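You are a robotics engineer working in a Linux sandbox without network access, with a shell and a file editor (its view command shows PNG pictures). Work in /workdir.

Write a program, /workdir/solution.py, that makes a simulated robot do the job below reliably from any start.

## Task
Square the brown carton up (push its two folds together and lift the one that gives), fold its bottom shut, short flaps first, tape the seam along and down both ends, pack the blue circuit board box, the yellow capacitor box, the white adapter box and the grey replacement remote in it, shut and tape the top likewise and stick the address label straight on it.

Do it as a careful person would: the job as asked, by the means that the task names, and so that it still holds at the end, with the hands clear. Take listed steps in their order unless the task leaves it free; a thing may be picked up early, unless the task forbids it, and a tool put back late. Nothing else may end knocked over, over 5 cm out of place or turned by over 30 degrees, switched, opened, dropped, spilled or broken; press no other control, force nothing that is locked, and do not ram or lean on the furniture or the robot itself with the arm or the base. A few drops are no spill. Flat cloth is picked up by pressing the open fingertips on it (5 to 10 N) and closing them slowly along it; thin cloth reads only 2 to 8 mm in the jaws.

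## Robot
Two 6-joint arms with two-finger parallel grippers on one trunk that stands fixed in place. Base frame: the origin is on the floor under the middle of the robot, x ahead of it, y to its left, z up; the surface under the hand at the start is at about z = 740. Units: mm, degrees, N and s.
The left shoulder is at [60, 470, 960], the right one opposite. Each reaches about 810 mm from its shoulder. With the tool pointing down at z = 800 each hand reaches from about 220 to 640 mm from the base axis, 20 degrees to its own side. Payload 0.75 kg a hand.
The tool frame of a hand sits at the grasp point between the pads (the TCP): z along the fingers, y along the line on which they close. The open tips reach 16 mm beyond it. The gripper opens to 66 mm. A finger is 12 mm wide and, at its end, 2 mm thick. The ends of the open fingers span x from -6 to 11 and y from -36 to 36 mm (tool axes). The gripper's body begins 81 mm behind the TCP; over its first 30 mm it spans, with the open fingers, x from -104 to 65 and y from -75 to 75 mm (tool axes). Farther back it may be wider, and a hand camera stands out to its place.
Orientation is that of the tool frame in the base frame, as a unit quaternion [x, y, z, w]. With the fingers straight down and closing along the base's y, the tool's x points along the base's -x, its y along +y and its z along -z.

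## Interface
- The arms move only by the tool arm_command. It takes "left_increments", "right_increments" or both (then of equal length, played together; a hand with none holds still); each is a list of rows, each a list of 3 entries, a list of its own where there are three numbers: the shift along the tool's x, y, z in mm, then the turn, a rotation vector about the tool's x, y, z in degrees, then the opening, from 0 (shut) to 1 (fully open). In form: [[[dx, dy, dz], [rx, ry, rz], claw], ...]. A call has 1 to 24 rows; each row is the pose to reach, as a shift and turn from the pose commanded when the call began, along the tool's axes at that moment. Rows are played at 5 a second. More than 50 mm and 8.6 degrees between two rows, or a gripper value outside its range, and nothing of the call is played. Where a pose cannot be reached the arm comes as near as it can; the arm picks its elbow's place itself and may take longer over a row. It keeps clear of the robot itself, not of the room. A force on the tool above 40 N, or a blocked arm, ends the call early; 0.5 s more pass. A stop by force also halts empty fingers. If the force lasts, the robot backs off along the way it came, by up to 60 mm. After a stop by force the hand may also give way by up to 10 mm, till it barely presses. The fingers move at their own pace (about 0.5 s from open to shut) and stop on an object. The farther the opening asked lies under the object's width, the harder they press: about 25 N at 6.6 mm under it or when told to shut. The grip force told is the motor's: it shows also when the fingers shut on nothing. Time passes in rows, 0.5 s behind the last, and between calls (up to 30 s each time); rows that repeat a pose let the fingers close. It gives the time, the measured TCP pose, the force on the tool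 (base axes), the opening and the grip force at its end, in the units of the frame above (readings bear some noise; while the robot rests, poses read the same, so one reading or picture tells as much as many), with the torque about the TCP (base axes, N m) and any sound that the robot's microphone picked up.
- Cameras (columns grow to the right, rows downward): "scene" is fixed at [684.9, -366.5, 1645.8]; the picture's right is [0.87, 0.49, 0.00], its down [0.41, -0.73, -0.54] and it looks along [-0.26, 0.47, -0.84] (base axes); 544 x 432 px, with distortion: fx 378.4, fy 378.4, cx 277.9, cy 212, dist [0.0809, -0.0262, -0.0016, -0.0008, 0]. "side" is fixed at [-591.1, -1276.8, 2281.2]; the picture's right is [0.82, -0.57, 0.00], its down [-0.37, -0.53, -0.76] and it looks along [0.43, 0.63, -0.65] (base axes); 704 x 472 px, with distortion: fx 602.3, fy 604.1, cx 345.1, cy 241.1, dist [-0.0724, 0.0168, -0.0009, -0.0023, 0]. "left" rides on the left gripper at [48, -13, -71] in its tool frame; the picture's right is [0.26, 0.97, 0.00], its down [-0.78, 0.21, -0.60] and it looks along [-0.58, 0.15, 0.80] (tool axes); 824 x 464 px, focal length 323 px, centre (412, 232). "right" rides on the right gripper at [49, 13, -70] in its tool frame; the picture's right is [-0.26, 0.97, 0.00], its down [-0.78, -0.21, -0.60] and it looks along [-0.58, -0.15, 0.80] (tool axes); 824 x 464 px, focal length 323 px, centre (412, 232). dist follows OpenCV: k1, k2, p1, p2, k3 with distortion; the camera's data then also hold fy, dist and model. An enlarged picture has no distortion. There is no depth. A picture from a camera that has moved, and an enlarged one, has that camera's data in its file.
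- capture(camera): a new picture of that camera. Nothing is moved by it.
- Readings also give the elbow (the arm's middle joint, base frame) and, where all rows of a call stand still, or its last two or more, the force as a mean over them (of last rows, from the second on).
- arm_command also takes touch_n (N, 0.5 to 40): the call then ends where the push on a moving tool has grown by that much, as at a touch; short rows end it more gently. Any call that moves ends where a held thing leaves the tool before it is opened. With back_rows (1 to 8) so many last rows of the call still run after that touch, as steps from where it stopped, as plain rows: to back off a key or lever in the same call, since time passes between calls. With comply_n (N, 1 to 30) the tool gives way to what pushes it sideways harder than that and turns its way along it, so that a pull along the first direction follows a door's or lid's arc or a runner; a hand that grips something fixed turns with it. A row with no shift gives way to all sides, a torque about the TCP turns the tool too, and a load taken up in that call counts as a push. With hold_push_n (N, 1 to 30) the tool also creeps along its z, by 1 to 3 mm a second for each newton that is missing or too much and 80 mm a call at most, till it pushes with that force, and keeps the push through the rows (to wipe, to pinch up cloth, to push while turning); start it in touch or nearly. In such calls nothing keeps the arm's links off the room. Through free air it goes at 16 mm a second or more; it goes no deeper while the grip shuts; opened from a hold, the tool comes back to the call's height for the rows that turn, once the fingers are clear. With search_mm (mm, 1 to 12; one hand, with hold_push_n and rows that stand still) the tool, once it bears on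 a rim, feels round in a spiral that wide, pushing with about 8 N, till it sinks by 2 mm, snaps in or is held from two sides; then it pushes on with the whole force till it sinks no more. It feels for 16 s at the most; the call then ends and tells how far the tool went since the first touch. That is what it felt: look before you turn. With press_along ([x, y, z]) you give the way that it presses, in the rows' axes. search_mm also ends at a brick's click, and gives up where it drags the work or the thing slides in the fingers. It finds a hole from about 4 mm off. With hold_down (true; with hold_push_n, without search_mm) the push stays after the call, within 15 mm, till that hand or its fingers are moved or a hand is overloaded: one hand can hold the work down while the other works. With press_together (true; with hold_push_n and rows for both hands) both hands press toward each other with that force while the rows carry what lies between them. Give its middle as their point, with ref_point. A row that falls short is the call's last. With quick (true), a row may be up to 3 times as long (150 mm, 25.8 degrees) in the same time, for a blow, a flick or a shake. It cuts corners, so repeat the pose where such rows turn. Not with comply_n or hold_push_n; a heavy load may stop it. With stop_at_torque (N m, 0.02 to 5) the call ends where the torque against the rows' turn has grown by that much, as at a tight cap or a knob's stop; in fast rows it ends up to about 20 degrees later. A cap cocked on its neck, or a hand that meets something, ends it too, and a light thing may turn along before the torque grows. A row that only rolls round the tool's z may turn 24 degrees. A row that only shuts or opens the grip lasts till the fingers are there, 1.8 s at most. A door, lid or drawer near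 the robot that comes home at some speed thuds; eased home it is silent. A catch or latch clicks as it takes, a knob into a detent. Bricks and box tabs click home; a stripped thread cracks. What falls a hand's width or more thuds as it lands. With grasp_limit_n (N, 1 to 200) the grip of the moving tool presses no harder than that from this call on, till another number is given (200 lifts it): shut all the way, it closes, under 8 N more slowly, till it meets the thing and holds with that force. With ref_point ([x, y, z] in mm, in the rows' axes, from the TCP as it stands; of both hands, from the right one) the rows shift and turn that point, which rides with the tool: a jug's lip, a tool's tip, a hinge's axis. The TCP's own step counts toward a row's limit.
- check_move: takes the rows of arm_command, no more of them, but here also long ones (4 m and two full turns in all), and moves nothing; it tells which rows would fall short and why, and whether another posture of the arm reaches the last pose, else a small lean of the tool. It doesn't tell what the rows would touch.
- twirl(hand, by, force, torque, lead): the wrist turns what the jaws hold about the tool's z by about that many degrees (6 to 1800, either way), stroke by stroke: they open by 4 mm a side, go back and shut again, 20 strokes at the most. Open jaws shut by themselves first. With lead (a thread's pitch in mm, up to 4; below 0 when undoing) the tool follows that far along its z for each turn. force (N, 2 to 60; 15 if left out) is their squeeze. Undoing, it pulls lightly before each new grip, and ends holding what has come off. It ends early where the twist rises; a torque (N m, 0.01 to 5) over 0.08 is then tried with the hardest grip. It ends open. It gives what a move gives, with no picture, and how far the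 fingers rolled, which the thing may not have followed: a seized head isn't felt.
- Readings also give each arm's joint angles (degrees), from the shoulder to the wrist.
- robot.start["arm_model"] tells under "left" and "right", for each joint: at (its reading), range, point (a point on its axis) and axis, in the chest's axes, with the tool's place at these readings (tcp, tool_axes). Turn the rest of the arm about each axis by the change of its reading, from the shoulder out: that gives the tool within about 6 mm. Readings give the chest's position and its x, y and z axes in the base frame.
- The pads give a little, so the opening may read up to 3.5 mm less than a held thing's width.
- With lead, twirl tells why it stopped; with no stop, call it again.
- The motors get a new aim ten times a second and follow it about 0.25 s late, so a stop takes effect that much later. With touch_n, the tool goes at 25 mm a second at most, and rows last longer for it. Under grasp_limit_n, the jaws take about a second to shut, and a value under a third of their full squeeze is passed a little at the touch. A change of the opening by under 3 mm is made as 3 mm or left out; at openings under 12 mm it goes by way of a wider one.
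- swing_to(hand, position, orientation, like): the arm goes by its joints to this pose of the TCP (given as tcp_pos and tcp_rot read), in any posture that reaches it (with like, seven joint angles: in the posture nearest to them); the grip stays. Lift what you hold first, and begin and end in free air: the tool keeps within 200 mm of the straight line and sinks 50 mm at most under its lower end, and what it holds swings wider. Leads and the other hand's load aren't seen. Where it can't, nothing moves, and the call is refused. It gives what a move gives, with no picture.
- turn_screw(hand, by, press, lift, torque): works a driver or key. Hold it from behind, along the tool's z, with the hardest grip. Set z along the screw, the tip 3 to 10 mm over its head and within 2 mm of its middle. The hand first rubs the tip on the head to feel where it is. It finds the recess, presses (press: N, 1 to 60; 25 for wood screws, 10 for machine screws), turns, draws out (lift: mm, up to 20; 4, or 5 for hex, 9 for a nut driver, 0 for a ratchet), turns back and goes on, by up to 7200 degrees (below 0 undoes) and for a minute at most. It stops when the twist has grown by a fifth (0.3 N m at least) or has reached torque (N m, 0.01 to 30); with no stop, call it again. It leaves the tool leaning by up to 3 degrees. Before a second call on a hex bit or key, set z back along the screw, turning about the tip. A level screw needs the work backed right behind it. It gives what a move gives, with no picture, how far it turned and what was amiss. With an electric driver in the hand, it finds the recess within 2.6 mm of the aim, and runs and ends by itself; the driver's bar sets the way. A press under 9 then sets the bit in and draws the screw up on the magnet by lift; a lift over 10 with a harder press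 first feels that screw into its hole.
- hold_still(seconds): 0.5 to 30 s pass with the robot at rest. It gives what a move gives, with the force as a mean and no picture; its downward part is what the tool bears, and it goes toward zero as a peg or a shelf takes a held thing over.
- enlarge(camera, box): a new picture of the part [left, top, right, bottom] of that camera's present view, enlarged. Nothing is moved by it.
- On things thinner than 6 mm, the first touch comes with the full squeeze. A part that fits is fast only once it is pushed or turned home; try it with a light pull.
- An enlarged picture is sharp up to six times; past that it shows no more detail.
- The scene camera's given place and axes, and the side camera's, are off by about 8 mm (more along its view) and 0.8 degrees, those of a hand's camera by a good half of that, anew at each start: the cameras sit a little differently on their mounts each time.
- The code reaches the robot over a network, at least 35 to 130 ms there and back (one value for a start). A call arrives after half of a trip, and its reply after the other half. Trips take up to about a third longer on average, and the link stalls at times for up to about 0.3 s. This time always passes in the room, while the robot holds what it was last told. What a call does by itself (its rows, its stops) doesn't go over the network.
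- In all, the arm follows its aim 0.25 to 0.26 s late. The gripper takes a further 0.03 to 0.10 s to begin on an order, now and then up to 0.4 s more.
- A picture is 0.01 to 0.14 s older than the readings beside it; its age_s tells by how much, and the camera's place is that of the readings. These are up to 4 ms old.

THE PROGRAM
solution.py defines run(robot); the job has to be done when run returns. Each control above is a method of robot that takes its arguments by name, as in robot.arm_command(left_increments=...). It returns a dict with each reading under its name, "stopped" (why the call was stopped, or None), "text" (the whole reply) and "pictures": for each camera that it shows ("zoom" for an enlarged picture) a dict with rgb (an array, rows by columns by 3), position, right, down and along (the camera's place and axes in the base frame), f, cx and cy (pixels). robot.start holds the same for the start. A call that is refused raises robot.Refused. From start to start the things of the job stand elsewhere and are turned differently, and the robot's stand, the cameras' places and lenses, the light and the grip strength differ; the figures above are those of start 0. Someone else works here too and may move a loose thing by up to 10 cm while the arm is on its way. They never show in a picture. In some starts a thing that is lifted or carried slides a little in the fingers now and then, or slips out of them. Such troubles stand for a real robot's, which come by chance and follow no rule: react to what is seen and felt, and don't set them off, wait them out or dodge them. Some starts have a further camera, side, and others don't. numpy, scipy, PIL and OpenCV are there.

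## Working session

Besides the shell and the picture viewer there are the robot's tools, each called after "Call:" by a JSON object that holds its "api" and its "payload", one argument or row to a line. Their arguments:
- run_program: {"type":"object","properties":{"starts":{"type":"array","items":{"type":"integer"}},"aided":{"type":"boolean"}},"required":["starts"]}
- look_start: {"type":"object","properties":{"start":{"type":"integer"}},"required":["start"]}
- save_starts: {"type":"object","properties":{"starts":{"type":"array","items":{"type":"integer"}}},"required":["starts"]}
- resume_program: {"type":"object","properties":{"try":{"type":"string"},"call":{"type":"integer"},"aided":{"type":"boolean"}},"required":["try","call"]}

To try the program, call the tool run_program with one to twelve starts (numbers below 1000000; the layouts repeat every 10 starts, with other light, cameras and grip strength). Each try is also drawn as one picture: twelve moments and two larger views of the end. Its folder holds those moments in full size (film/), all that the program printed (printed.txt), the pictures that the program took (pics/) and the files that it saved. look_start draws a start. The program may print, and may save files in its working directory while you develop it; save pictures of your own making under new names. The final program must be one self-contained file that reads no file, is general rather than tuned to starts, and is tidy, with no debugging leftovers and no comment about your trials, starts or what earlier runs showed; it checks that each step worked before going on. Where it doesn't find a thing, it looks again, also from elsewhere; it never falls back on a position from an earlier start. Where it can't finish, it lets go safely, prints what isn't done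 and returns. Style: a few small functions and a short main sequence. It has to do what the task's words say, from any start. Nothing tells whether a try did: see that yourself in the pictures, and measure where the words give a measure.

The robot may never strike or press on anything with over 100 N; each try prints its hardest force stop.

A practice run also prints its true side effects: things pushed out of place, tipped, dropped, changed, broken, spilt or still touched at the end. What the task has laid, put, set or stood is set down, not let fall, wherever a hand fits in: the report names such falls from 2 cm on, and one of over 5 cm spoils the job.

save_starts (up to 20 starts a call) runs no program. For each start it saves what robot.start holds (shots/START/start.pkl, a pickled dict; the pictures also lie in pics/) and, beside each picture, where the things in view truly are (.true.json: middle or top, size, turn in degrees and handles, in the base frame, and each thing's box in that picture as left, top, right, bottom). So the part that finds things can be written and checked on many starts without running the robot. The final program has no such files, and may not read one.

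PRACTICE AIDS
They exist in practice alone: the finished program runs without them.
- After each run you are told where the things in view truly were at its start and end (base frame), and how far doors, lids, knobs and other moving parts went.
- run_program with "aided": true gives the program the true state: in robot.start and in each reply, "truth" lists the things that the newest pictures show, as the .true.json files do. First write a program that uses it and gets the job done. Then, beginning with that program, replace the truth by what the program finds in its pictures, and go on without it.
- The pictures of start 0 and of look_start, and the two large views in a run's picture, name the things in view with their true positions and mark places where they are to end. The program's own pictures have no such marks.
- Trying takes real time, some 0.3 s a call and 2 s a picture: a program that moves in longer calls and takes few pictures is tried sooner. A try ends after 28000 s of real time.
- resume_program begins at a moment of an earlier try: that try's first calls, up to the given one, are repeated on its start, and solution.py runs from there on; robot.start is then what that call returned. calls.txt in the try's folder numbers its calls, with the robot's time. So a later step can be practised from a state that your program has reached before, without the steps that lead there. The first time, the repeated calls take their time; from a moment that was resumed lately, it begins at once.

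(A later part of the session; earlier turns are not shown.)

```bash
cd /workdir/dev && cat src/2_see.py src/3_find.py src/4_gun.py
```

```text
# ---------------------------------------------------------------- pictures

class View:
    """A picture with the place and axes of its camera."""

    def __init__(self, picture):
        self.picture, self.rgb, self.f = picture, picture['rgb'], picture['f']
        self.place = vec(picture['position'])
        self.axes = turn(rotvec(np.column_stack([picture[k] for k in ('right', 'down', 'along')])))

    def moved_to(self, p, R):
        view = View(self.picture)
        view.place, view.axes = p + R @ self.place, R @ self.axes
        return view

    def seen_from(self, p, R):
        return self.moved_to(-p @ R, R.T)

    def depth(self, points):
        return (points - self.place) @ self.axes[:, 2]

    def project(self, points):
        d = (points - self.place) @ self.axes
        return d[..., :2] / np.maximum(d[..., 2:], 1) * self.f + (self.picture['cx'], self.picture['cy'])

    def sample(self, image, points):
        return cv2.remap(image, self.project(points).astype(np.float32), None, cv2.INTER_LINEAR)

    def colours(self):
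        """Log brightness, red over green and green over blue, all taken from the grey of the table."""
        mix = vec((1 / 3, 1, 0), (1 / 3, -1, 1), (1 / 3, 0, -1))
        logs = cv2.GaussianBlur((np.log(self.rgb + 8.0) @ mix).astype(np.float32), None, 0.8)
        grey = (np.abs(logs[..., 1:]).max(2) < 0.17) & (logs[..., 0] > 4.3)
        return logs - (np.median(logs[grey], 0) if grey.sum() > 1000 else np.float32((5, 0, 0)))


def grid(corner, across, down, width, height):
    rows, columns = np.indices((height, width))
    return corner + columns[..., None] * across + rows[..., None] * down


# ---------------------------------------------------------------- calibration

POSTURES = [(5, 15, 75, 5, 90, -50), (5, 10, 130, 105, 65, -125), (10, 20, 115, 100, 95, -20), (5, 25, 90, 80, 90, 25),
            (65, 35, 70, -40, 100, 40), (65, 40, 65, -60, 80, 85), (65, 15, 120, -80, 60, 120),
            (60, 10, 125, -105, 40, 60), (60, 30, 60, -55, 85, -85), (55, 30, 65, -45, 55, -115)]
ARM_SPREAD = [1, 0.3, 0.3, 3, 3, 3] + [5, 4, 2] + [0.2] * 2 + [4] * 3 + [0.3] * 3
SPREAD = vec(ARM_SPREAD * 2 + [7] * 3 + [0.6] * 3)


def features(view):
    """Keypoints, descriptors and rays of the view, laid flat on the back of the bench and on its top."""
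    grey, found = cv2.cvtColor(view.rgb, cv2.COLOR_RGB2GRAY), []
    for corner, down, height in ((vec(810, 600, 1060), unit(vec(-0.42, 0, -1)), 400), (vec(750, 600, 760), -X, 520)):
        keys, descriptors = cv2.SIFT_create(1000, enable_precise_upscale=True).detectAndCompute(
            view.sample(grey, grid(corner, -Y, down, 1300, height)), None)
        spots = vec([key.pt for key in keys]).reshape(-1, 2)
        rays = corner + spots @ vec(-Y, down) - view.place
        found.append((spots, descriptors, rays / norm(rays, axis=1)[:, None]))
    return found


def shared_rays(one, other):
    """Pairs of rays that meet in the same point of some flat thing."""
    for (spots, descriptors, rays), (spots2, descriptors2, rays2) in zip(one, other):
        if min(len(spots), len(spots2)) < 10:
            continue
        pairs = np.array([(a.queryIdx, a.trainIdx) for a, b in cv2.BFMatcher().knnMatch(descriptors, descriptors2, 2)
                          if a.distance < 0.75 * b.distance])
        while len(pairs) >= 10:
            flat = cv2.findHomography(spots[pairs[:, 0]], spots2[pairs[:, 1]], cv2.RANSAC, 1.5, maxIters=400)[1][:, 0] > 0
            if flat.sum() < 10:
                break
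            yield from zip(rays[pairs[flat, 0]], rays2[pairs[flat, 1]])
            pairs = pairs[~flat]


def calibrate(bot):
    """Look at the bench from many postures and find the faults of arms and cameras that make all rays meet."""
    shots = []
    for side in SHOULDER:
        rest(bot)
        for q in POSTURES:
            bot.travel(side, Way(*forward(side, vec(q))[2:], 1), 930)
            bot.go(side, Way())
            shots.append((side, bot.reply, View(bot.robot.capture(camera=side)['pictures'][side])))
    rest(bot)
    for spot in [vec(730, y, 870) for y in (-380, -220, 30, 160, 290)] + [vec(600, 480, 790), vec(430, 470, 760), vec(480, -260, 760)]:
        shots += [('scene', bot.reply, view) for view in [bot.look('scene', spot, 130)] if view]
    found = [features(view) for _, _, view in shots]
    i, j, ray, ray2 = map(np.array, zip(*[(i, j, *rays) for i, j in itertools.combinations(range(len(shots)), 2)
                                          if shots[i][0] != 'scene' for rays in shared_rays(found[i], found[j])]))

    def gaps(faults):
        bot.arm['left'].fault, bot.arm['right'].fault, bot.scene_fault = np.split(faults, (17, 34))
        places, turns = [], []
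        for name, bot.reply, view in shots:
            told, true = bot.camera(name)
            turns.append(true[1] @ told[1].T)
            places.append(true[0] + turns[-1] @ (view.place - told[0]))
        base = vec(places)[j] - vec(places)[i]
        a, b = np.einsum('nij,nj->ni', vec(turns)[i], ray), np.einsum('nij,nj->ni', vec(turns)[j], ray2)
        return 320 * (np.cross(base, a) * b).sum(1) / np.hypot(norm(np.cross(base, a), axis=1), norm(np.cross(base, b), axis=1))

    def misfit(faults, pixels):
        e = gaps(faults) / pixels
        return np.r_[e / (1 + e * e) ** 0.4 / 2, faults / SPREAD]

    faults = 0 * SPREAD
    for pixels in (10, 3, 1, 0.4):
        faults = least_squares(misfit, faults, x_scale=SPREAD, max_nfev=8, args=(pixels,)).x
    gap = np.abs(gaps(faults))
    for arm in bot.arm.values():
        arm.p, arm.R = true_pose(arm.side, arm.q, arm.fault)
    note('calibration', len(gap), float(np.median(gap)), int((gap[j >= 20] < 1).sum()), int((gap[(i < 10) & (j >= 10) & (j < 20)] < 1).sum()))
    if np.median(gap) > 0.5:
        raise Trouble('the pictures do not agree')


def watching(place, target):
    """The way at which a hand's camera has the target in sight above the fingers."""
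    off = target - place - Z * 70
    return Way(place, leaning(unit(off * (1, 1, 0)), azimuth((-off[2], norm(off[:2]))) - 20), 1)


def rest(bot, *sides):
    """Take the hands out of the way and out of the scene camera's sight lines, their own cameras toward the work."""
    for side in sides or SHOULDER:
        way = watching(vec(380, 330, 1060) if side == 'left' else vec(300, -600, 1060), vec(430, 20, 790))
        if norm(bot.arm[side].p - way.p) > 20:
            bot.travel(side, way)


# ---------------------------------------------------------------- finding things

def best(score, guess, spread, rounds=20):
    """The values about the guess that score highest, by an evolution strategy that is started twice."""
    random, middle = np.random.default_rng(0), vec(guess)
    for width in (1, 0.3):
        shape = np.diag(vec(spread) * width) ** 2
        for _ in range(rounds):
            trials = random.multivariate_normal(0 * middle, shape, 48)
            elite = trials[np.argsort([-score(middle + trial) for trial in trials])[:10]]
            middle, shape = middle + elite.mean(0), 0.55 * shape + 0.045 * elite.T @ elite
    return middle


# A thing's top is drawn as rectangles (x, y, length, width, colour), the first of them its outline.
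Thing = namedtuple('Thing', 'name side top marks')
PAPER, TEXT, INK, RED = (0.45, 0, 0), (-0.05, 0, 0), (-0.9, 0, 0), (-0.1, 0.7, 0.05)
BLUE_BOX = Thing('blue box', 'left', TABLE + 26, [
    (0, 0, 125, 55, (-0.45, -0.42, -0.52)), (0, 0, 86, 33, PAPER), (0, 7.5, 75, 7, TEXT), (0, -6.5, 67, 11, TEXT)])
YELLOW_BOX = Thing('yellow box', 'left', TABLE + 30, [
    (0, 0, 85, 50, (-0.1, 0.2, 0.8)), (0, 0, 58, 30, PAPER), (0, 7, 51, 6, TEXT), (0, -6, 51, 6, TEXT)])
WHITE_BOX = Thing('white box', 'left', TABLE + 34, [
    (0, 0, 90, 52, (0.38, 0, 0)), (0, 0, 62, 31, PAPER), (0, 8, 56, 5, TEXT), (0, -6, 56, 9, TEXT)])
REMOTE = Thing('remote', 'right', TABLE + 19, [
    (0, 0, 150, 42, (0.05, 0, -0.06)), (-23, 0, 23, 23, INK), (-23, 0, 10, 10, PAPER), (58.5, 10, 7, 7, RED),
    (-52.5, -9, 5, 16, RED), (-52.5, 13.5, 5, 7, (-0.4, -0.4, -0.6)), (-52.5, 4.5, 5, 7, (0, 0.2, 0.8)),
    *[(x, y, 7.5, 7.5, INK) for x in (7, 19, 31, 43) for y in (-12, 0, 12)]])
LABEL = Thing('label', 'left', TABLE + 75, [
    (0, 0, 114, 76, (1.1, 0, 0)), (-35, 0, 25, 48, (0.4, 0, 0)), (-6, 7, 4, 48, (0.7, 0, 0)), (46, 9, 5, 44, (0.5, 0, 0))])
MARGIN = 7


def drawing(thing, pixel):
    """Places in a thing's top and the colours there."""
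    half = vec(thing.marks[0][2:4]) / 2 + MARGIN
    y, x = np.mgrid[-half[1]:half[1]:0.5, -half[0]:half[0]:0.5]
    image = np.zeros((*x.shape, 3))
    for u, v, length, width, colour in thing.marks:
        image[(abs(x - u) < length / 2) & (abs(y - v) < width / 2)] = colour
    layers = [cv2.resize(layer, None, fx=0.5 / pixel, fy=0.5 / pixel, interpolation=cv2.INTER_AREA)
              for layer in (np.dstack([x, y, 0 * x]), cv2.GaussianBlur(image, None, 2))]
    return layers[0], layers[1].astype(np.float32)


def find(view, thing, around, radius):
    """The middle and heading of the top that looks most like the thing's, and how alike they are (up to 1)."""
    colours, matches = np.clip(view.colours(), -1, 1), []
    spots, image = drawing(thing, 2)
    size = int(radius + spots[..., 0].max())
    for angle in range(0, 360, 8):
        along, across = 2 * heading(angle), 2 * heading(angle + 90)
        plan = grid(around - (along + across) * size / 2, along, across, size, size)
        fits = cv2.matchTemplate(view.sample(colours, plan) + np.float32(np.random.rand(size, size, 3) / 8), image, cv2.TM_CCOEFF_NORMED)
        _, likeness, _, (column, row) = cv2.minMaxLoc(fits)
        matches.append((likeness, *(plan[row, column] - turn(Z * angle) @ spots[0, 0]), angle))
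    spots, image = drawing(thing, 1)

    def alike(v):
        return cv2.matchTemplate(view.sample(colours, v[:3] + spots @ turn(Z * v[3]).T), image, cv2.TM_CCOEFF_NORMED)[0, 0]

    rough = max(matches)[1:]
    v = best(lambda v: alike(v) - ((v[2] - around[2]) / 60) ** 2, rough, (2, 2, 3, 3), 8)
    return v[:3], v[3], alike(v)


def warmth(colours):
    return np.minimum(colours[..., 1] / 0.2, (colours[..., 1] + colours[..., 2]) / 0.46) * 3 - 1.5


def redness(colours):
    return (colours[..., 1] - colours[..., 2] - 0.2) * 8


def votes(view, hue):
    """From 1 where the picture has a hue to -1 where it has not, and near 0 where the dark robot may hide it."""
    colours = view.colours()
    sure = np.clip(hue(colours), -np.clip(2.5 * colours[..., 0] + 2.5, 0.1, 1), np.clip(2 * colours[..., 0] + 3.6, 0, 1))
    return cv2.resize(sure, None, fx=0.5, fy=0.5, interpolation=cv2.INTER_AREA)


def cover(views, shape, guess, spread):
    """The values at which a shape (for each hue, its convex parts) best covers the views, and how well (up to 1)."""
    guess, spread = vec(guess), vec(spread)
    maps = [(view, hue, votes(view, hue)) for view in views for hue in shape(guess)]

    def covered(values, measure=np.asarray):
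        parts, total = shape(values), 0
        for view, hue, image in maps:
            mask = np.zeros(image.shape, np.uint8)
            for part in parts[hue]:
                cv2.fillConvexPoly(mask, cv2.convexHull(np.int32((view.project(part) - 0.5) * 8)), 1, shift=4)
            total += cv2.countNonZero(mask) * cv2.mean(measure(image), mask)[0]
        return total

    values = best(lambda v: covered(v) - 30 * norm((v - guess) / spread) ** 2, guess, spread)
    return values, covered(values) / (1 + covered(values, np.abs))


def box(*spans):
    return vec(list(itertools.product(*spans)))


def disc(x, y, radius, heights):
    return vec([(x + radius * cos(a), y + radius * sin(a), z) for a in range(0, 360, 15) for z in heights])


# The gun's axes: from the roller's middle, x away from the handle, y toward the roll, z along the roller.
HANDLE, HUB, ROLL = box((-294, -166), (22.5, 43.5), (-18, 18)), disc(-105, 59, 36, [27]), disc(-105, 59, 53.5, [-25, 25])
GUN_MIDDLE = vec(-141.5, 50.5, 29)


def gun_shape(p, G):
    handle, hub, roll = (p + part @ G.T for part in (HANDLE, HUB, ROLL))
    return {redness: [handle, hub], warmth: [handle, roll]}


LENGTH, WIDTH, HEIGHT, FLAP = 225, 155, 101, 75


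def carton_shape(p, C, shear, upper, lower):
    """Walls and flaps about the carton's middle, x along it and z up its tube.

    Flaps go in the order far, near, left, right, by their angle from the wall's plane; at 90 they are shut.
    """
    along, across = X * LENGTH / 2, heading(shear) * WIDTH / 2
    parts = []
    for k, (out, half) in enumerate([(along, across), (-along, across), (across, along), (-across, along)]):
        edge, inward = vec(out + half, out - half), -unit(out - unit(half) * (out @ unit(half)))
        parts.append(np.vstack([edge + Z * HEIGHT / 2, edge - Z * HEIGHT / 2]))
        for up, angle in ((Z, upper[k]), (-Z, lower[k])):
            hinge = edge - vec(unit(half), -unit(half)) * 2 + up * (HEIGHT / 2 + 4 * (k > 1) * sin(angle))
            parts.append(np.vstack([hinge, hinge + FLAP * (up * cos(angle) + inward * sin(angle))]))
    return {warmth: [p + part @ C.T for part in parts]}


def views_of(bot, middle, radius):
    """Pictures of a ball in space from all cameras that are outside it and see it."""
    views = [bot.look(name, middle, radius) for name in bot.lens if norm(bot.camera(name)[1][0] - middle) > radius]
    return [view for view in views if view]


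def tries(trouble, count=3):
    yield from range(count)
    raise Trouble(trouble)


# ---------------------------------------------------------------- tape gun

GRIP = vec(-195, 33, -4), turn(Y * -54) @ turn(Z * 180) @ leaning(X, 0)    # the tool in the gun's axes
PARKING = vec(165, -135, 862), turn(Z * 21)                                # on the robot's stand
GUN_WEIGHT = 5


def gun_way(grip, p, G, push=None):
    return Way(p + G @ grip[0], G @ grip[1], None, push)


def see_gun(bot, p, G, spread):
    """The pose of the gun where it lies."""
    def pose(v):
        return v[:3] - turn(Z * v[3]) @ GUN_MIDDLE, turn(Z * v[3])
    middle = p + G @ GUN_MIDDLE
    views = [view for name in ('scene', 'right') for view in [bot.look(name, middle, 190 + spread)] if view]
    v, quality = cover(views, lambda v: gun_shape(*pose(v)), (*middle, azimuth(G[:, 0])), (spread, spread, 4, spread / 3))
    seen('gun', v, quality, views, gun_shape(*pose(v)))
    return pose(v) if quality > 0.6 else None


def feel_gun(bot):
    """See how the gun sits in the jaws, for it creeps under its own weight."""
    if not 17 < bot.width('right') < 27:
        raise Trouble('the tape gun has left the hand')
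    (p, R), (hold, held) = bot.pose('right'), bot.grip

    def pose(v):
        G = R @ GRIP[1].T @ turn(v[3:])
        return p - G @ v[:3], G
    views = [bot.look('right', p, 300), bot.look('scene', p + R[:, 2] * 50, 190)]
    v, quality = cover([view for view in views if view], lambda v: gun_shape(*pose(v)),
                       (*hold, *rotvec(GRIP[1] @ held.T)), (6, 1, 4, 2, 5, 3))
    seen('held', v, quality, views, gun_shape(*pose(v)))
    bot.grip = v[:3], pose(v)[1].T @ R
    bot.arm['right'].lever = -v[:3] @ bot.grip[1]


def take_gun(bot):
    for _ in tries('the tape gun cannot be taken', 5):
        way = gun_way(GRIP, *bot.gun)
        bot.travel('right', way._replace(p=way.p + Z * 140, claw=1), 1000)
        found = see_gun(bot, *bot.gun, 40)
        if not found:
            continue
        moved, bot.gun = norm(found[0] - bot.gun[0]), found
        if moved > 30:
            continue
        way = gun_way(GRIP, *bot.gun)
        bot.go('right', Way(way.p + Z * 45, way.R, 0.8))
        bot.settle('right')
        bot.go('right', way, Way(claw=0), Way(), Way(), Way(), step=12)
        if 17 < bot.width('right') < 27:
            bot.grip, bot.arm['right'].weight = GRIP, GUN_WEIGHT
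            bot.shift('right', Z * 30, step=8)
            return bot.shift('right', Z * 130, step=20)
        bot.go('right', Way(claw=0.8), Way(), Way(way.p + Z * 60))


def lay_gun(bot, p, G):
    """Set the gun down from above."""
    arm = bot.arm['right']
    bot.go('right', gun_way(bot.grip, p + Z * 80, G), step=25)
    feel_gun(bot)
    bot.go('right', gun_way(bot.grip, p + Z * 25, G), step=15)
    bot.settle('right')
    arm.weight, arm.lever = 0, 0 * Z
    bot.go('right', gun_way(bot.grip, p - Z * 3, G, -Z * 2), step=6)
    bot.go('right', Way(claw=0.8), Way(), Way(), Way(arm.p + Z * 140), step=20)
    bot.gun = see_gun(bot, p, G, 20)
    if not bot.gun:
        raise Trouble('the tape gun does not lie where it was put')


def swing_gun(p, G):
    """Ways that take the gun from over where it lies to where it hangs ready, its weight always on one side."""
    start, ready, angle = gun_way(GRIP, p + Z * 140, G).p, vec(330, -330, 1080), azimuth(G[:, 0])
    return [Way(start + (ready - start) * k + Z * 50 * sin(180 * k),
                turn(Z * (angle - (115 + angle) * k)) @ turn(Y * 54 * min(1, 2 * k)) @ GRIP[1]) for k in np.linspace(0, 1, 11)]


def clear_gun_away(bot):
    """The gun lies where the carton is to be worked on, so it waits on the robot's stand."""
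    for spot in tries('the tape gun is nowhere to be seen', 4):
        bot.gun = see_gun(bot, vec(600, -180, TABLE + 29), np.eye(3), 50)
        if bot.gun:
            break
        bot.travel('right', watching(vec(250, -100 - 100 * spot, 1060), vec(450, -130, TABLE)))
    take_gun(bot)
    bot.home = bot.gun
    lay_gun(bot, *PARKING)
    rest(bot)


def tape(bot, box):
    """Roll the tape up the far end, along the seam and down the near end, and cut it."""
    def roller(s, z, lean, forth=0, down=0, aside=0):
        G = box.axes @ np.column_stack([-Z, X, -Y]) @ turn(Z * lean)
        return gun_way(bot.grip, box.at(s, aside, z + 6), G, box.axes @ (forth, 0, -down))

    def roll(*ways):
        bot.go('right', *ways, step=4, swing=2.5)

    take_gun(bot)
    bot.go('right', *swing_gun(*bot.gun))
    feel_gun(bot)
    bot.go('right', roller(140, 40, 14, aside=-80), roller(145, -20, 14), step=20)
    feel_gun(bot)
    bot.go('right', roller(140, -60, 12), step=10)
    bot.settle('right')
    probe('near')
    roll(roller(124, -60, 12, -10), Way(), Way())
    probe('press')
    roll(roller(124, -25, 13, -10), roller(124, -2, 25, -10), roller(121, 7, 25, -6, 6), roller(112, 12, 28, 0, 10),
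         roller(42, 12, 28, 0, 15))
    probe('along')
    feel_gun(bot)
    bot.shift('left', Z * 30, Z * 70 + box.y * 120)
    roll(roller(-25, 12, 35, -3, 15))
    bot.go('left', box.poke(30, 78, 38, -65, 45), box.poke(30, 48, 23, -65, 45))
    bot.go('left', box.poke(30, 48, 8, -65, 45, push=-Z * 15), step=5)
    roll(roller(-105, 12, 55, -3, 10))
    probe('edge')
    feel_gun(bot)
    roll(roller(-118, 14, 60, -3, 3), roller(-134, 10, 60, -3), roller(-134, -20, 60), roller(-124, -20, 60, 10),
         roller(-124, -58, 60, 10))
    probe('down')
    roll(roller(-124, -14, 60, 10), roller(-135, -14, 60), roller(-135, -52, 60))
    probe('again')
    roll(roller(-135, -56, 40, 3), roller(-135, -56, 12, 3))
    probe('cut')
    roll(roller(-145, -50, 12))
    bot.go('right', roller(-200, -10, 35, aside=-170), swing_gun(*PARKING)[-1])
    bot.shift('left', Z * 50)


def park_gun(bot, p, G):
    bot.go('right', *swing_gun(p, G)[::-1])
    lay_gun(bot, p, G)
```

```bash
cd /workdir/dev && cat dbg.py x2.py mk2.py fakes.py dry2.py sh.py off.py; ls /workdir /workdir/runs | tail -40
```

```text
# ================================================================ development tail
import pickle, time, json, traceback
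from PIL import Image
np.set_printoptions(precision=1, suppress=True, linewidth=220)
RESUME = None
class Tap:
    def __init__(s, robot): s.r = robot; s.start = robot.start; s.Refused = robot.Refused; s.n = 0; s.truth = {}; s.fresh = {}; s.t = robot.start['time_s']; s.take(robot.start); s.views = []
    def take(s, r):
        for t in r.get('truth') or []: s.truth[t['name']] = s.fresh[t['name']] = t
    def __getattr__(s, name):
        def call(**kw):
            r = getattr(s.r, name)(**kw); s.n += 1; s.take(r); s.t = r.get('time_s', s.t)
            if name in ('arm_command', 'swing_to', 'hold_still'):
                for l in r['text'].split('\n'):
                    if l and not l.startswith(('time_s', 'left_', 'right_', 'chest', 'elbow', 'stopped', 'left j', 'right j', 'stops so far', 'left joints', 'right joints')) and (HEAR or not l.startswith('heard: rip')): print('TXT', s.t, l[:130])
                if r['stopped']: print('STOP', s.t, r['stopped'][:130])
            return r
        return call
HEAR = False
def note(*a): print(*[np.round(v, 2) if isinstance(v, float) else v for v in a])
def save(name, rgb): TAP.k = getattr(TAP.__class__, 'k', 0); Tap.k = Tap.__dict__.get('k', 0) + 1; Image.fromarray(rgb).save(f'{Tap.k:03d}_{name}.png')
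SEEN = []
def overlay(view, shape):
    im = view.rgb.copy()
    for p in sum(shape.values(), []): cv2.polylines(im, [cv2.convexHull(np.int32(view.project(p) * 16))], True, (0, 255, 255), 1, cv2.LINE_AA, 4)
    return im
def brief(*names):
    out = []
    for n, t in TAP.fresh.items():
        if n.startswith('brown carton') and 'carton' in names:
            if n == 'brown carton': out.insert(0, f"c{vec(t['centre']).astype(int)}y{t['yaw']:.0f}t{t['tilt']}")
            elif 'now' in t and (abs(t['now']) > 3) and not (n.endswith('wall') and any(o[0] == 'w' for o in out)): out.append(f"w{180 - t['now'] if 'back' in n else t['now']:.0f}" if n.endswith('wall') else f"{n.split()[2][0]}{n.split()[3][0]}{t['now']:.0f}")
        elif any(k in n for k in names) and 'centre' in t and not n.startswith('brown carton'): out.append(f"{n[:6]}{vec(t['centre']).astype(int)}y{t.get('yaw')}t{t.get('tilt')}")
    return ' '.join(out)
def seen(tag, v, quality, views, shape):
    if globals().get('DRY'): return
    views = [w for w in views if w]; Tap.k = Tap.__dict__.get('k', 0) + 1
    print(f'{Tap.k} {TAP.t:.0f}s', tag, vec(v), f'q{quality:.2f}', len(views), '|', brief('carton' if tag in ('lying', 'box') else 'gun' if tag in ('gun', 'held') else tag.split()[0]))
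    ims = [cv2.resize(overlay(w, shape), (w.rgb.shape[1] * 432 // w.rgb.shape[0], 432)) for w in views]
    if ims: Image.fromarray(np.hstack(ims)).save(f'{Tap.k:03d}_{tag}.jpg', quality=88)
    pickle.dump((tag, v, [w.__dict__ for w in views], dict(TAP.fresh)), open(f'{Tap.k:03d}_{tag}.pkl', 'wb')); TAP.fresh = {}
PROBE = True
def probe(tag, *names, radius=230):
    if globals().get('DRY') or not PROBE: return
    TAP.fresh = {}; Tap.k = Tap.__dict__.get('k', 0) + 1; b = BOT; busy = [h for h in SHOULDER if norm(b.arm[h].p[:2] - (430, 0)) < 300] or ['left']
    v = b.look('scene', sum(b.arm[h].p for h in busy) / len(busy) * (.5, .5, .5) + vec(215, 0, 410), radius)
    if v: Image.fromarray(v.rgb).save(f'{Tap.k:03d}_{tag}.jpg', quality=88)
    print(f'{Tap.k} {TAP.t:.0f}s', tag, *[f"{h[0]}:e{(b.pose(h)[0] - b.arm[h].p).round().astype(int)}F{vec(b.reply[h + '_force']).round().astype(int)}w{b.width(h):.0f}" for h in busy], brief('carton', *names, *(['gun'] * (b.arm['right'].weight > 0)))); TAP.fresh = {}
def run(robot):
    global TAP, BOT
    TAP = Tap(robot); MARKS = []
    if RESUME:
        n, k0, state, truth = pickle.loads(RESUME); bot = Bot.__new__(Bot); TAP.n = n; TAP.truth = truth
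        bot.__dict__.update(state); bot.robot = TAP
        bot.arm = {h: Arm(h) for h in SHOULDER}
        for h in SHOULDER: bot.arm[h].__dict__.update(state['arm'][h])
        bot.lens = {}
        for h, d in state['lens'].items(): bot.lens[h] = View.__new__(View); bot.lens[h].__dict__.update(d); bot.lens[h].rgb = bot.lens[h].picture['rgb'] = np.zeros(d['shape'], np.uint8)
    else: bot = Bot(TAP); k0 = 0
    BOT = bot
    def mark(k):
        st = {a: v for a, v in bot.__dict__.items() if a != 'robot'}; st['arm'] = {h: a.__dict__ for h, a in bot.arm.items()}; st['reply'] = {a: v for a, v in bot.reply.items() if a not in ('pictures', 'truth', 'arm_model')}
        st['lens'] = {h: dict(f=v.f, place=v.place, axes=v.axes, shape=v.rgb.shape, picture={a: w for a, w in v.picture.items() if a != 'rgb'}) for h, v in bot.lens.items()}
        MARKS.append((k, TAP.n, pickle.dumps((TAP.n, k, st, TAP.truth)))); pickle.dump(MARKS, open('marks.pkl', 'wb'))
    try:
        for k, stage in enumerate(STAGES):
            if k >= k0: mark(k); stage(bot)
        mark(len(STAGES))
    except Trouble as e: print('TROUBLE at stage', k, TAP.t, e)
    except Exception: print('stage', k, traceback.format_exc()[-700:])
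def s_open(bot): open_carton(bot)
def s_splay(bot): splay_sides(bot, see_box(bot, WORK_PLACE, ON_LEGS, OPEN)); rest(bot)
def s_ends(bot): fold_ends(bot, see_box(bot, WORK_PLACE, ON_LEGS, (0, 0, -45, -45)))
def s_sides(bot): fold_sides(bot, see_box(bot, WORK_PLACE, ON_LEGS, (75, 75, -45, -45)))
def s_tape(bot):
    box = see_box(bot, WORK_PLACE, ON_LEGS, (80, 80, 55, 55)); hold_shut(bot, box); tape(bot, box)
def s_park(bot): park_gun(bot, *PARKING); rest(bot)
def s_flip(bot): turn_over(bot, see_box(bot, WORK_PLACE, ON_LEGS, SHUT))
def s_splay2(bot):
    splay_sides(bot, see_box(bot, WORK_PLACE, UPRIGHT, OPEN)); rest(bot); splay_ends(bot, see_box(bot, WORK_PLACE, UPRIGHT, (0, 0, -45, -45))); rest(bot)
def s_slide(bot): slide(bot, see_box(bot, WORK_PLACE, UPRIGHT, SPLAYED), PACK_PLACE); see_box(bot, PACK_PLACE, UPRIGHT, SPLAYED)
STAGES = [calibrate, clear_gun_away, s_open, square_carton, stand_up, s_splay, s_ends, s_sides, s_tape, s_park, s_flip, s_splay2, s_slide]
#!/usr/bin/env python3
"""mk2.py exp.py [run_dir_prefix stage]: src/*.py + dbg.py + exp.py -> solution.py"""
import sys, pickle, glob, py_compile, os
os.chdir('/workdir/dev')
src = ''.join(open(f).read() for f in sorted(glob.glob('src/*.py'))) + open('dbg.py').read() + open(sys.argv[1]).read() + open('fakes.py').read()
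if len(sys.argv) > 2:
    d = glob.glob(f'/workdir/runs/{sys.argv[2]}*')[0]; M = pickle.load(open(d + '/marks.pkl', 'rb'))
    k, n, state = [m for m in M if len(sys.argv) < 4 or m[0] == int(sys.argv[3])][-1]; print('resume', os.path.basename(d), 'call', n, 'stage', k)
    src = src.replace('RESUME = None', 'RESUME = ' + repr(state))
open('../solution.py', 'w').write(src); py_compile.compile('../solution.py', doraise=True)
FAKE_WIDTH = {'left': 3, 'right': 22}
def fake():
    G = globals(); lying = [(452, 243, 97, 2), (440, 130, 90, 2), (440, 130, 90, 38), (440, 130, 90, 38), (440, 40, 90, 90)]
    def calibrate(bot): rest(bot)
    def see_lying(bot, *a, **k): v = lying.pop(0) if len(lying) > 1 else lying[0]; return vec(v[0], v[1], TABLE), heading(v[2]), v[3]
    def see_gun(bot, p, G, s):
        t = TAP.truth['red tape gun']; R = turn(Z * t['yaw'])
        return (p, G) if p[2] > 800 else (vec(t['centre']) - R @ (GUN_MIDDLE * (1, 1, 0)), R)
    def feel_gun(bot): bot.grip = GRIP[0], turn(Y * -9) @ GRIP[1]; bot.arm['right'].lever = -GRIP[0] @ bot.grip[1]
    def see_box(bot, place, rim, flaps, *a, **k): b = Box(place, rim); b.flaps = vec(flaps); return b
    G.update(see_lying=see_lying, see_gun=see_gun, feel_gun=feel_gun, see_box=see_box); STAGES[0] = calibrate
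    if 'fake2' in G: fake2()
#!/usr/bin/env python3
"""dry2.py: check reach etc. of ../solution.py on an ideal fake robot; vision is replaced by exp's FAKE hooks"""
import sys, os, pickle, json, glob, io, contextlib
os.makedirs('/tmp/dry', exist_ok=True); os.chdir('/tmp/dry')
S = {}; exec(open('/workdir/solution.py').read(), S); globals().update({k: v for k, v in S.items() if k[0] != '_'})
n = sys.argv[1] if len(sys.argv) > 1 else '3'
class Fake:
    Refused = KeyError
    def __init__(s):
        s.start = pickle.load(open(f'/workdir/shots/{n}/start.pkl', 'rb')); T = {}
        for f in glob.glob(f'/workdir/shots/{n}/pics/*.true.json'):
            for t in json.load(open(f))['things']: T[t['name']] = t
        s.start['truth'] = list(T.values()); s.r = dict(s.start); s.k = 0; s.seen = set()
    def out(s, arms=()):
        for a in arms: s.r[a.side + '_joint angles'] = np.insert(a.q, 2, 0); s.r[a.side + '_width'] = S.get('FAKE_WIDTH', {}).get(a.side, 0) if a.claw == 0 else a.claw * 66
        s.r['stopped'] = None; s.r['text'] = ''; s.r['pictures'] = {**s.start['pictures'], 'zoom': s.start['pictures']['scene']}; return dict(s.r)
    def arm_command(s, **kw): s.k += 1; s.r['time_s'] += len(list(kw.values())[0]) * .2 + .6; return s.out(S['BOT'].arm.values())
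    def capture(s, **kw): return s.out()
    enlarge = hold_still = swing_to = capture
order = Arm.order; worst = {}
def checked(self, p, R, claw, push):
    q = self.joints(p, R); w = p - R[:, 2] * 200 - SHOULDER[self.side]; d = norm(w); m = min((q - LOWEST)[[0, 1, 2, 3, 5]].min(), (HIGHEST - q).min())
    low = min((p + R @ vec(x, y, z))[2] for x, y, z in ((-104, 0, -97), (65, 0, -76), (0, 75, -90), (0, -75, -90)))
    bad = max(d - 578, (14 - q[4]), 4 - m, np.abs(q - self.q).max() - 30, 735 - low)
    if bad > 0:
        st = [f for f in traceback.extract_stack() if f.filename == '<string>' and f.name not in ('move', 'go', 'both', 'shift', 'travel', '<listcomp>', 'run', 'order')]; key = (self.side, *[f'{f.name}:{f.lineno}' for f in st[-2:]])
        if bad > worst.get(key, (0,))[0]: worst[key] = (bad, f'p={p.round()} reach {d:.0f} low {low:.0f} q={q.round()}')
    return order(self, p, R, claw, push)
Arm.order = checked; S['DRY'] = True
if 'fake' in S: S['fake']()
buf = io.StringIO()
with contextlib.redirect_stdout(buf): f = Fake(); S['run'](f)
for k, v in worst.items(): print(*k, v[1])
L = buf.getvalue(); i = max(L.find('TROUBLE'), L.find('Traceback'), L.find('File "')); print(L[i:][:900] if i >= 0 else '', 'dry done', f.k, 'calls', round(f.r['time_s']), 's')
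#!/usr/bin/env python3
"""sh.py RUN height k1 k2 ...: montage of the debug pictures k of a run"""
import sys, glob, cv2, numpy as np
d = sorted(glob.glob(f'/workdir/runs/{sys.argv[1]}*'))[0]; h = int(sys.argv[2]); ims = []
for k in sys.argv[3:]:
    for f in glob.glob(f'{d}/{int(k):03d}_*.jpg'):
        im = cv2.imread(f); im = cv2.resize(im, (im.shape[1] * h // im.shape[0], h), interpolation=cv2.INTER_AREA); cv2.putText(im, f.split('/')[-1][:-4], (3, 14), 0, .5, (0, 255, 255), 1); ims.append(im)
rows = [[]]
for im in ims:
    if sum(i.shape[1] for i in rows[-1]) + im.shape[1] > 1650 and rows[-1]: rows.append([])
    rows[-1].append(im)
rows = [np.hstack(r) for r in rows]; w = max(r.shape[1] for r in rows)
cv2.imwrite('/tmp/m.png', np.vstack([np.pad(r, ((0, 0), (0, w - r.shape[1]), (0, 0))) for r in rows]))
import glob
exec(''.join(open(f).read() for f in sorted(glob.glob('/workdir/dev/src/*.py'))) + open('/workdir/dev/dbg.py').read())
def views(d):
    V, T = pickle.load(open(glob.glob(f'/workdir/runs/{d}*')[0] + '/views.pkl', 'rb')); out = {}
    for tag, v in V: out[tag] = View.__new__(View); out[tag].__dict__.update(v)
    return out, T
def sheet(ims, cols, w, path='/tmp/m.png'):
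    ims = [cv2.resize(im, (w, im.shape[0] * w // im.shape[1]), interpolation=cv2.INTER_AREA) for im in ims]; rows = [ims[i:i + cols] for i in range(0, len(ims), cols)]
    M = np.zeros((sum(max(i.shape[0] for i in r) for r in rows), cols * w, 3), np.uint8); y = 0
    for r in rows:
        for j, im in enumerate(r): M[y:y + im.shape[0], j * w:j * w + w] = im
        y += max(i.shape[0] for i in r)
    Image.fromarray(M).save(path)
def overlay(view, parts, colour=(0, 255, 255)):
    im = view.rgb.copy()
    for p in parts: cv2.polylines(im, [cv2.convexHull(np.int32(view.project(p) * 16))], True, colour, 1, cv2.LINE_AA, 4)
    return im
023_start3
024_start3
025_start3
026_start3
027_start3
028_start3
029_start3
030_start3
031_start3
032_start3
033_start3
034_start3
035_start3
036_start3
037_start3
038_start3
039_start3
040_start3
041_start3
042_start3
043_start3
044_start3
045_start3
046_start3
047_start3
048_start3
049_start3
050_start3
051_start3
052_start3
053_start3
054_start3
054_start6
055_start12
055_start17
055_start4
056_start3
057_start2
057_start3
057_start4
```

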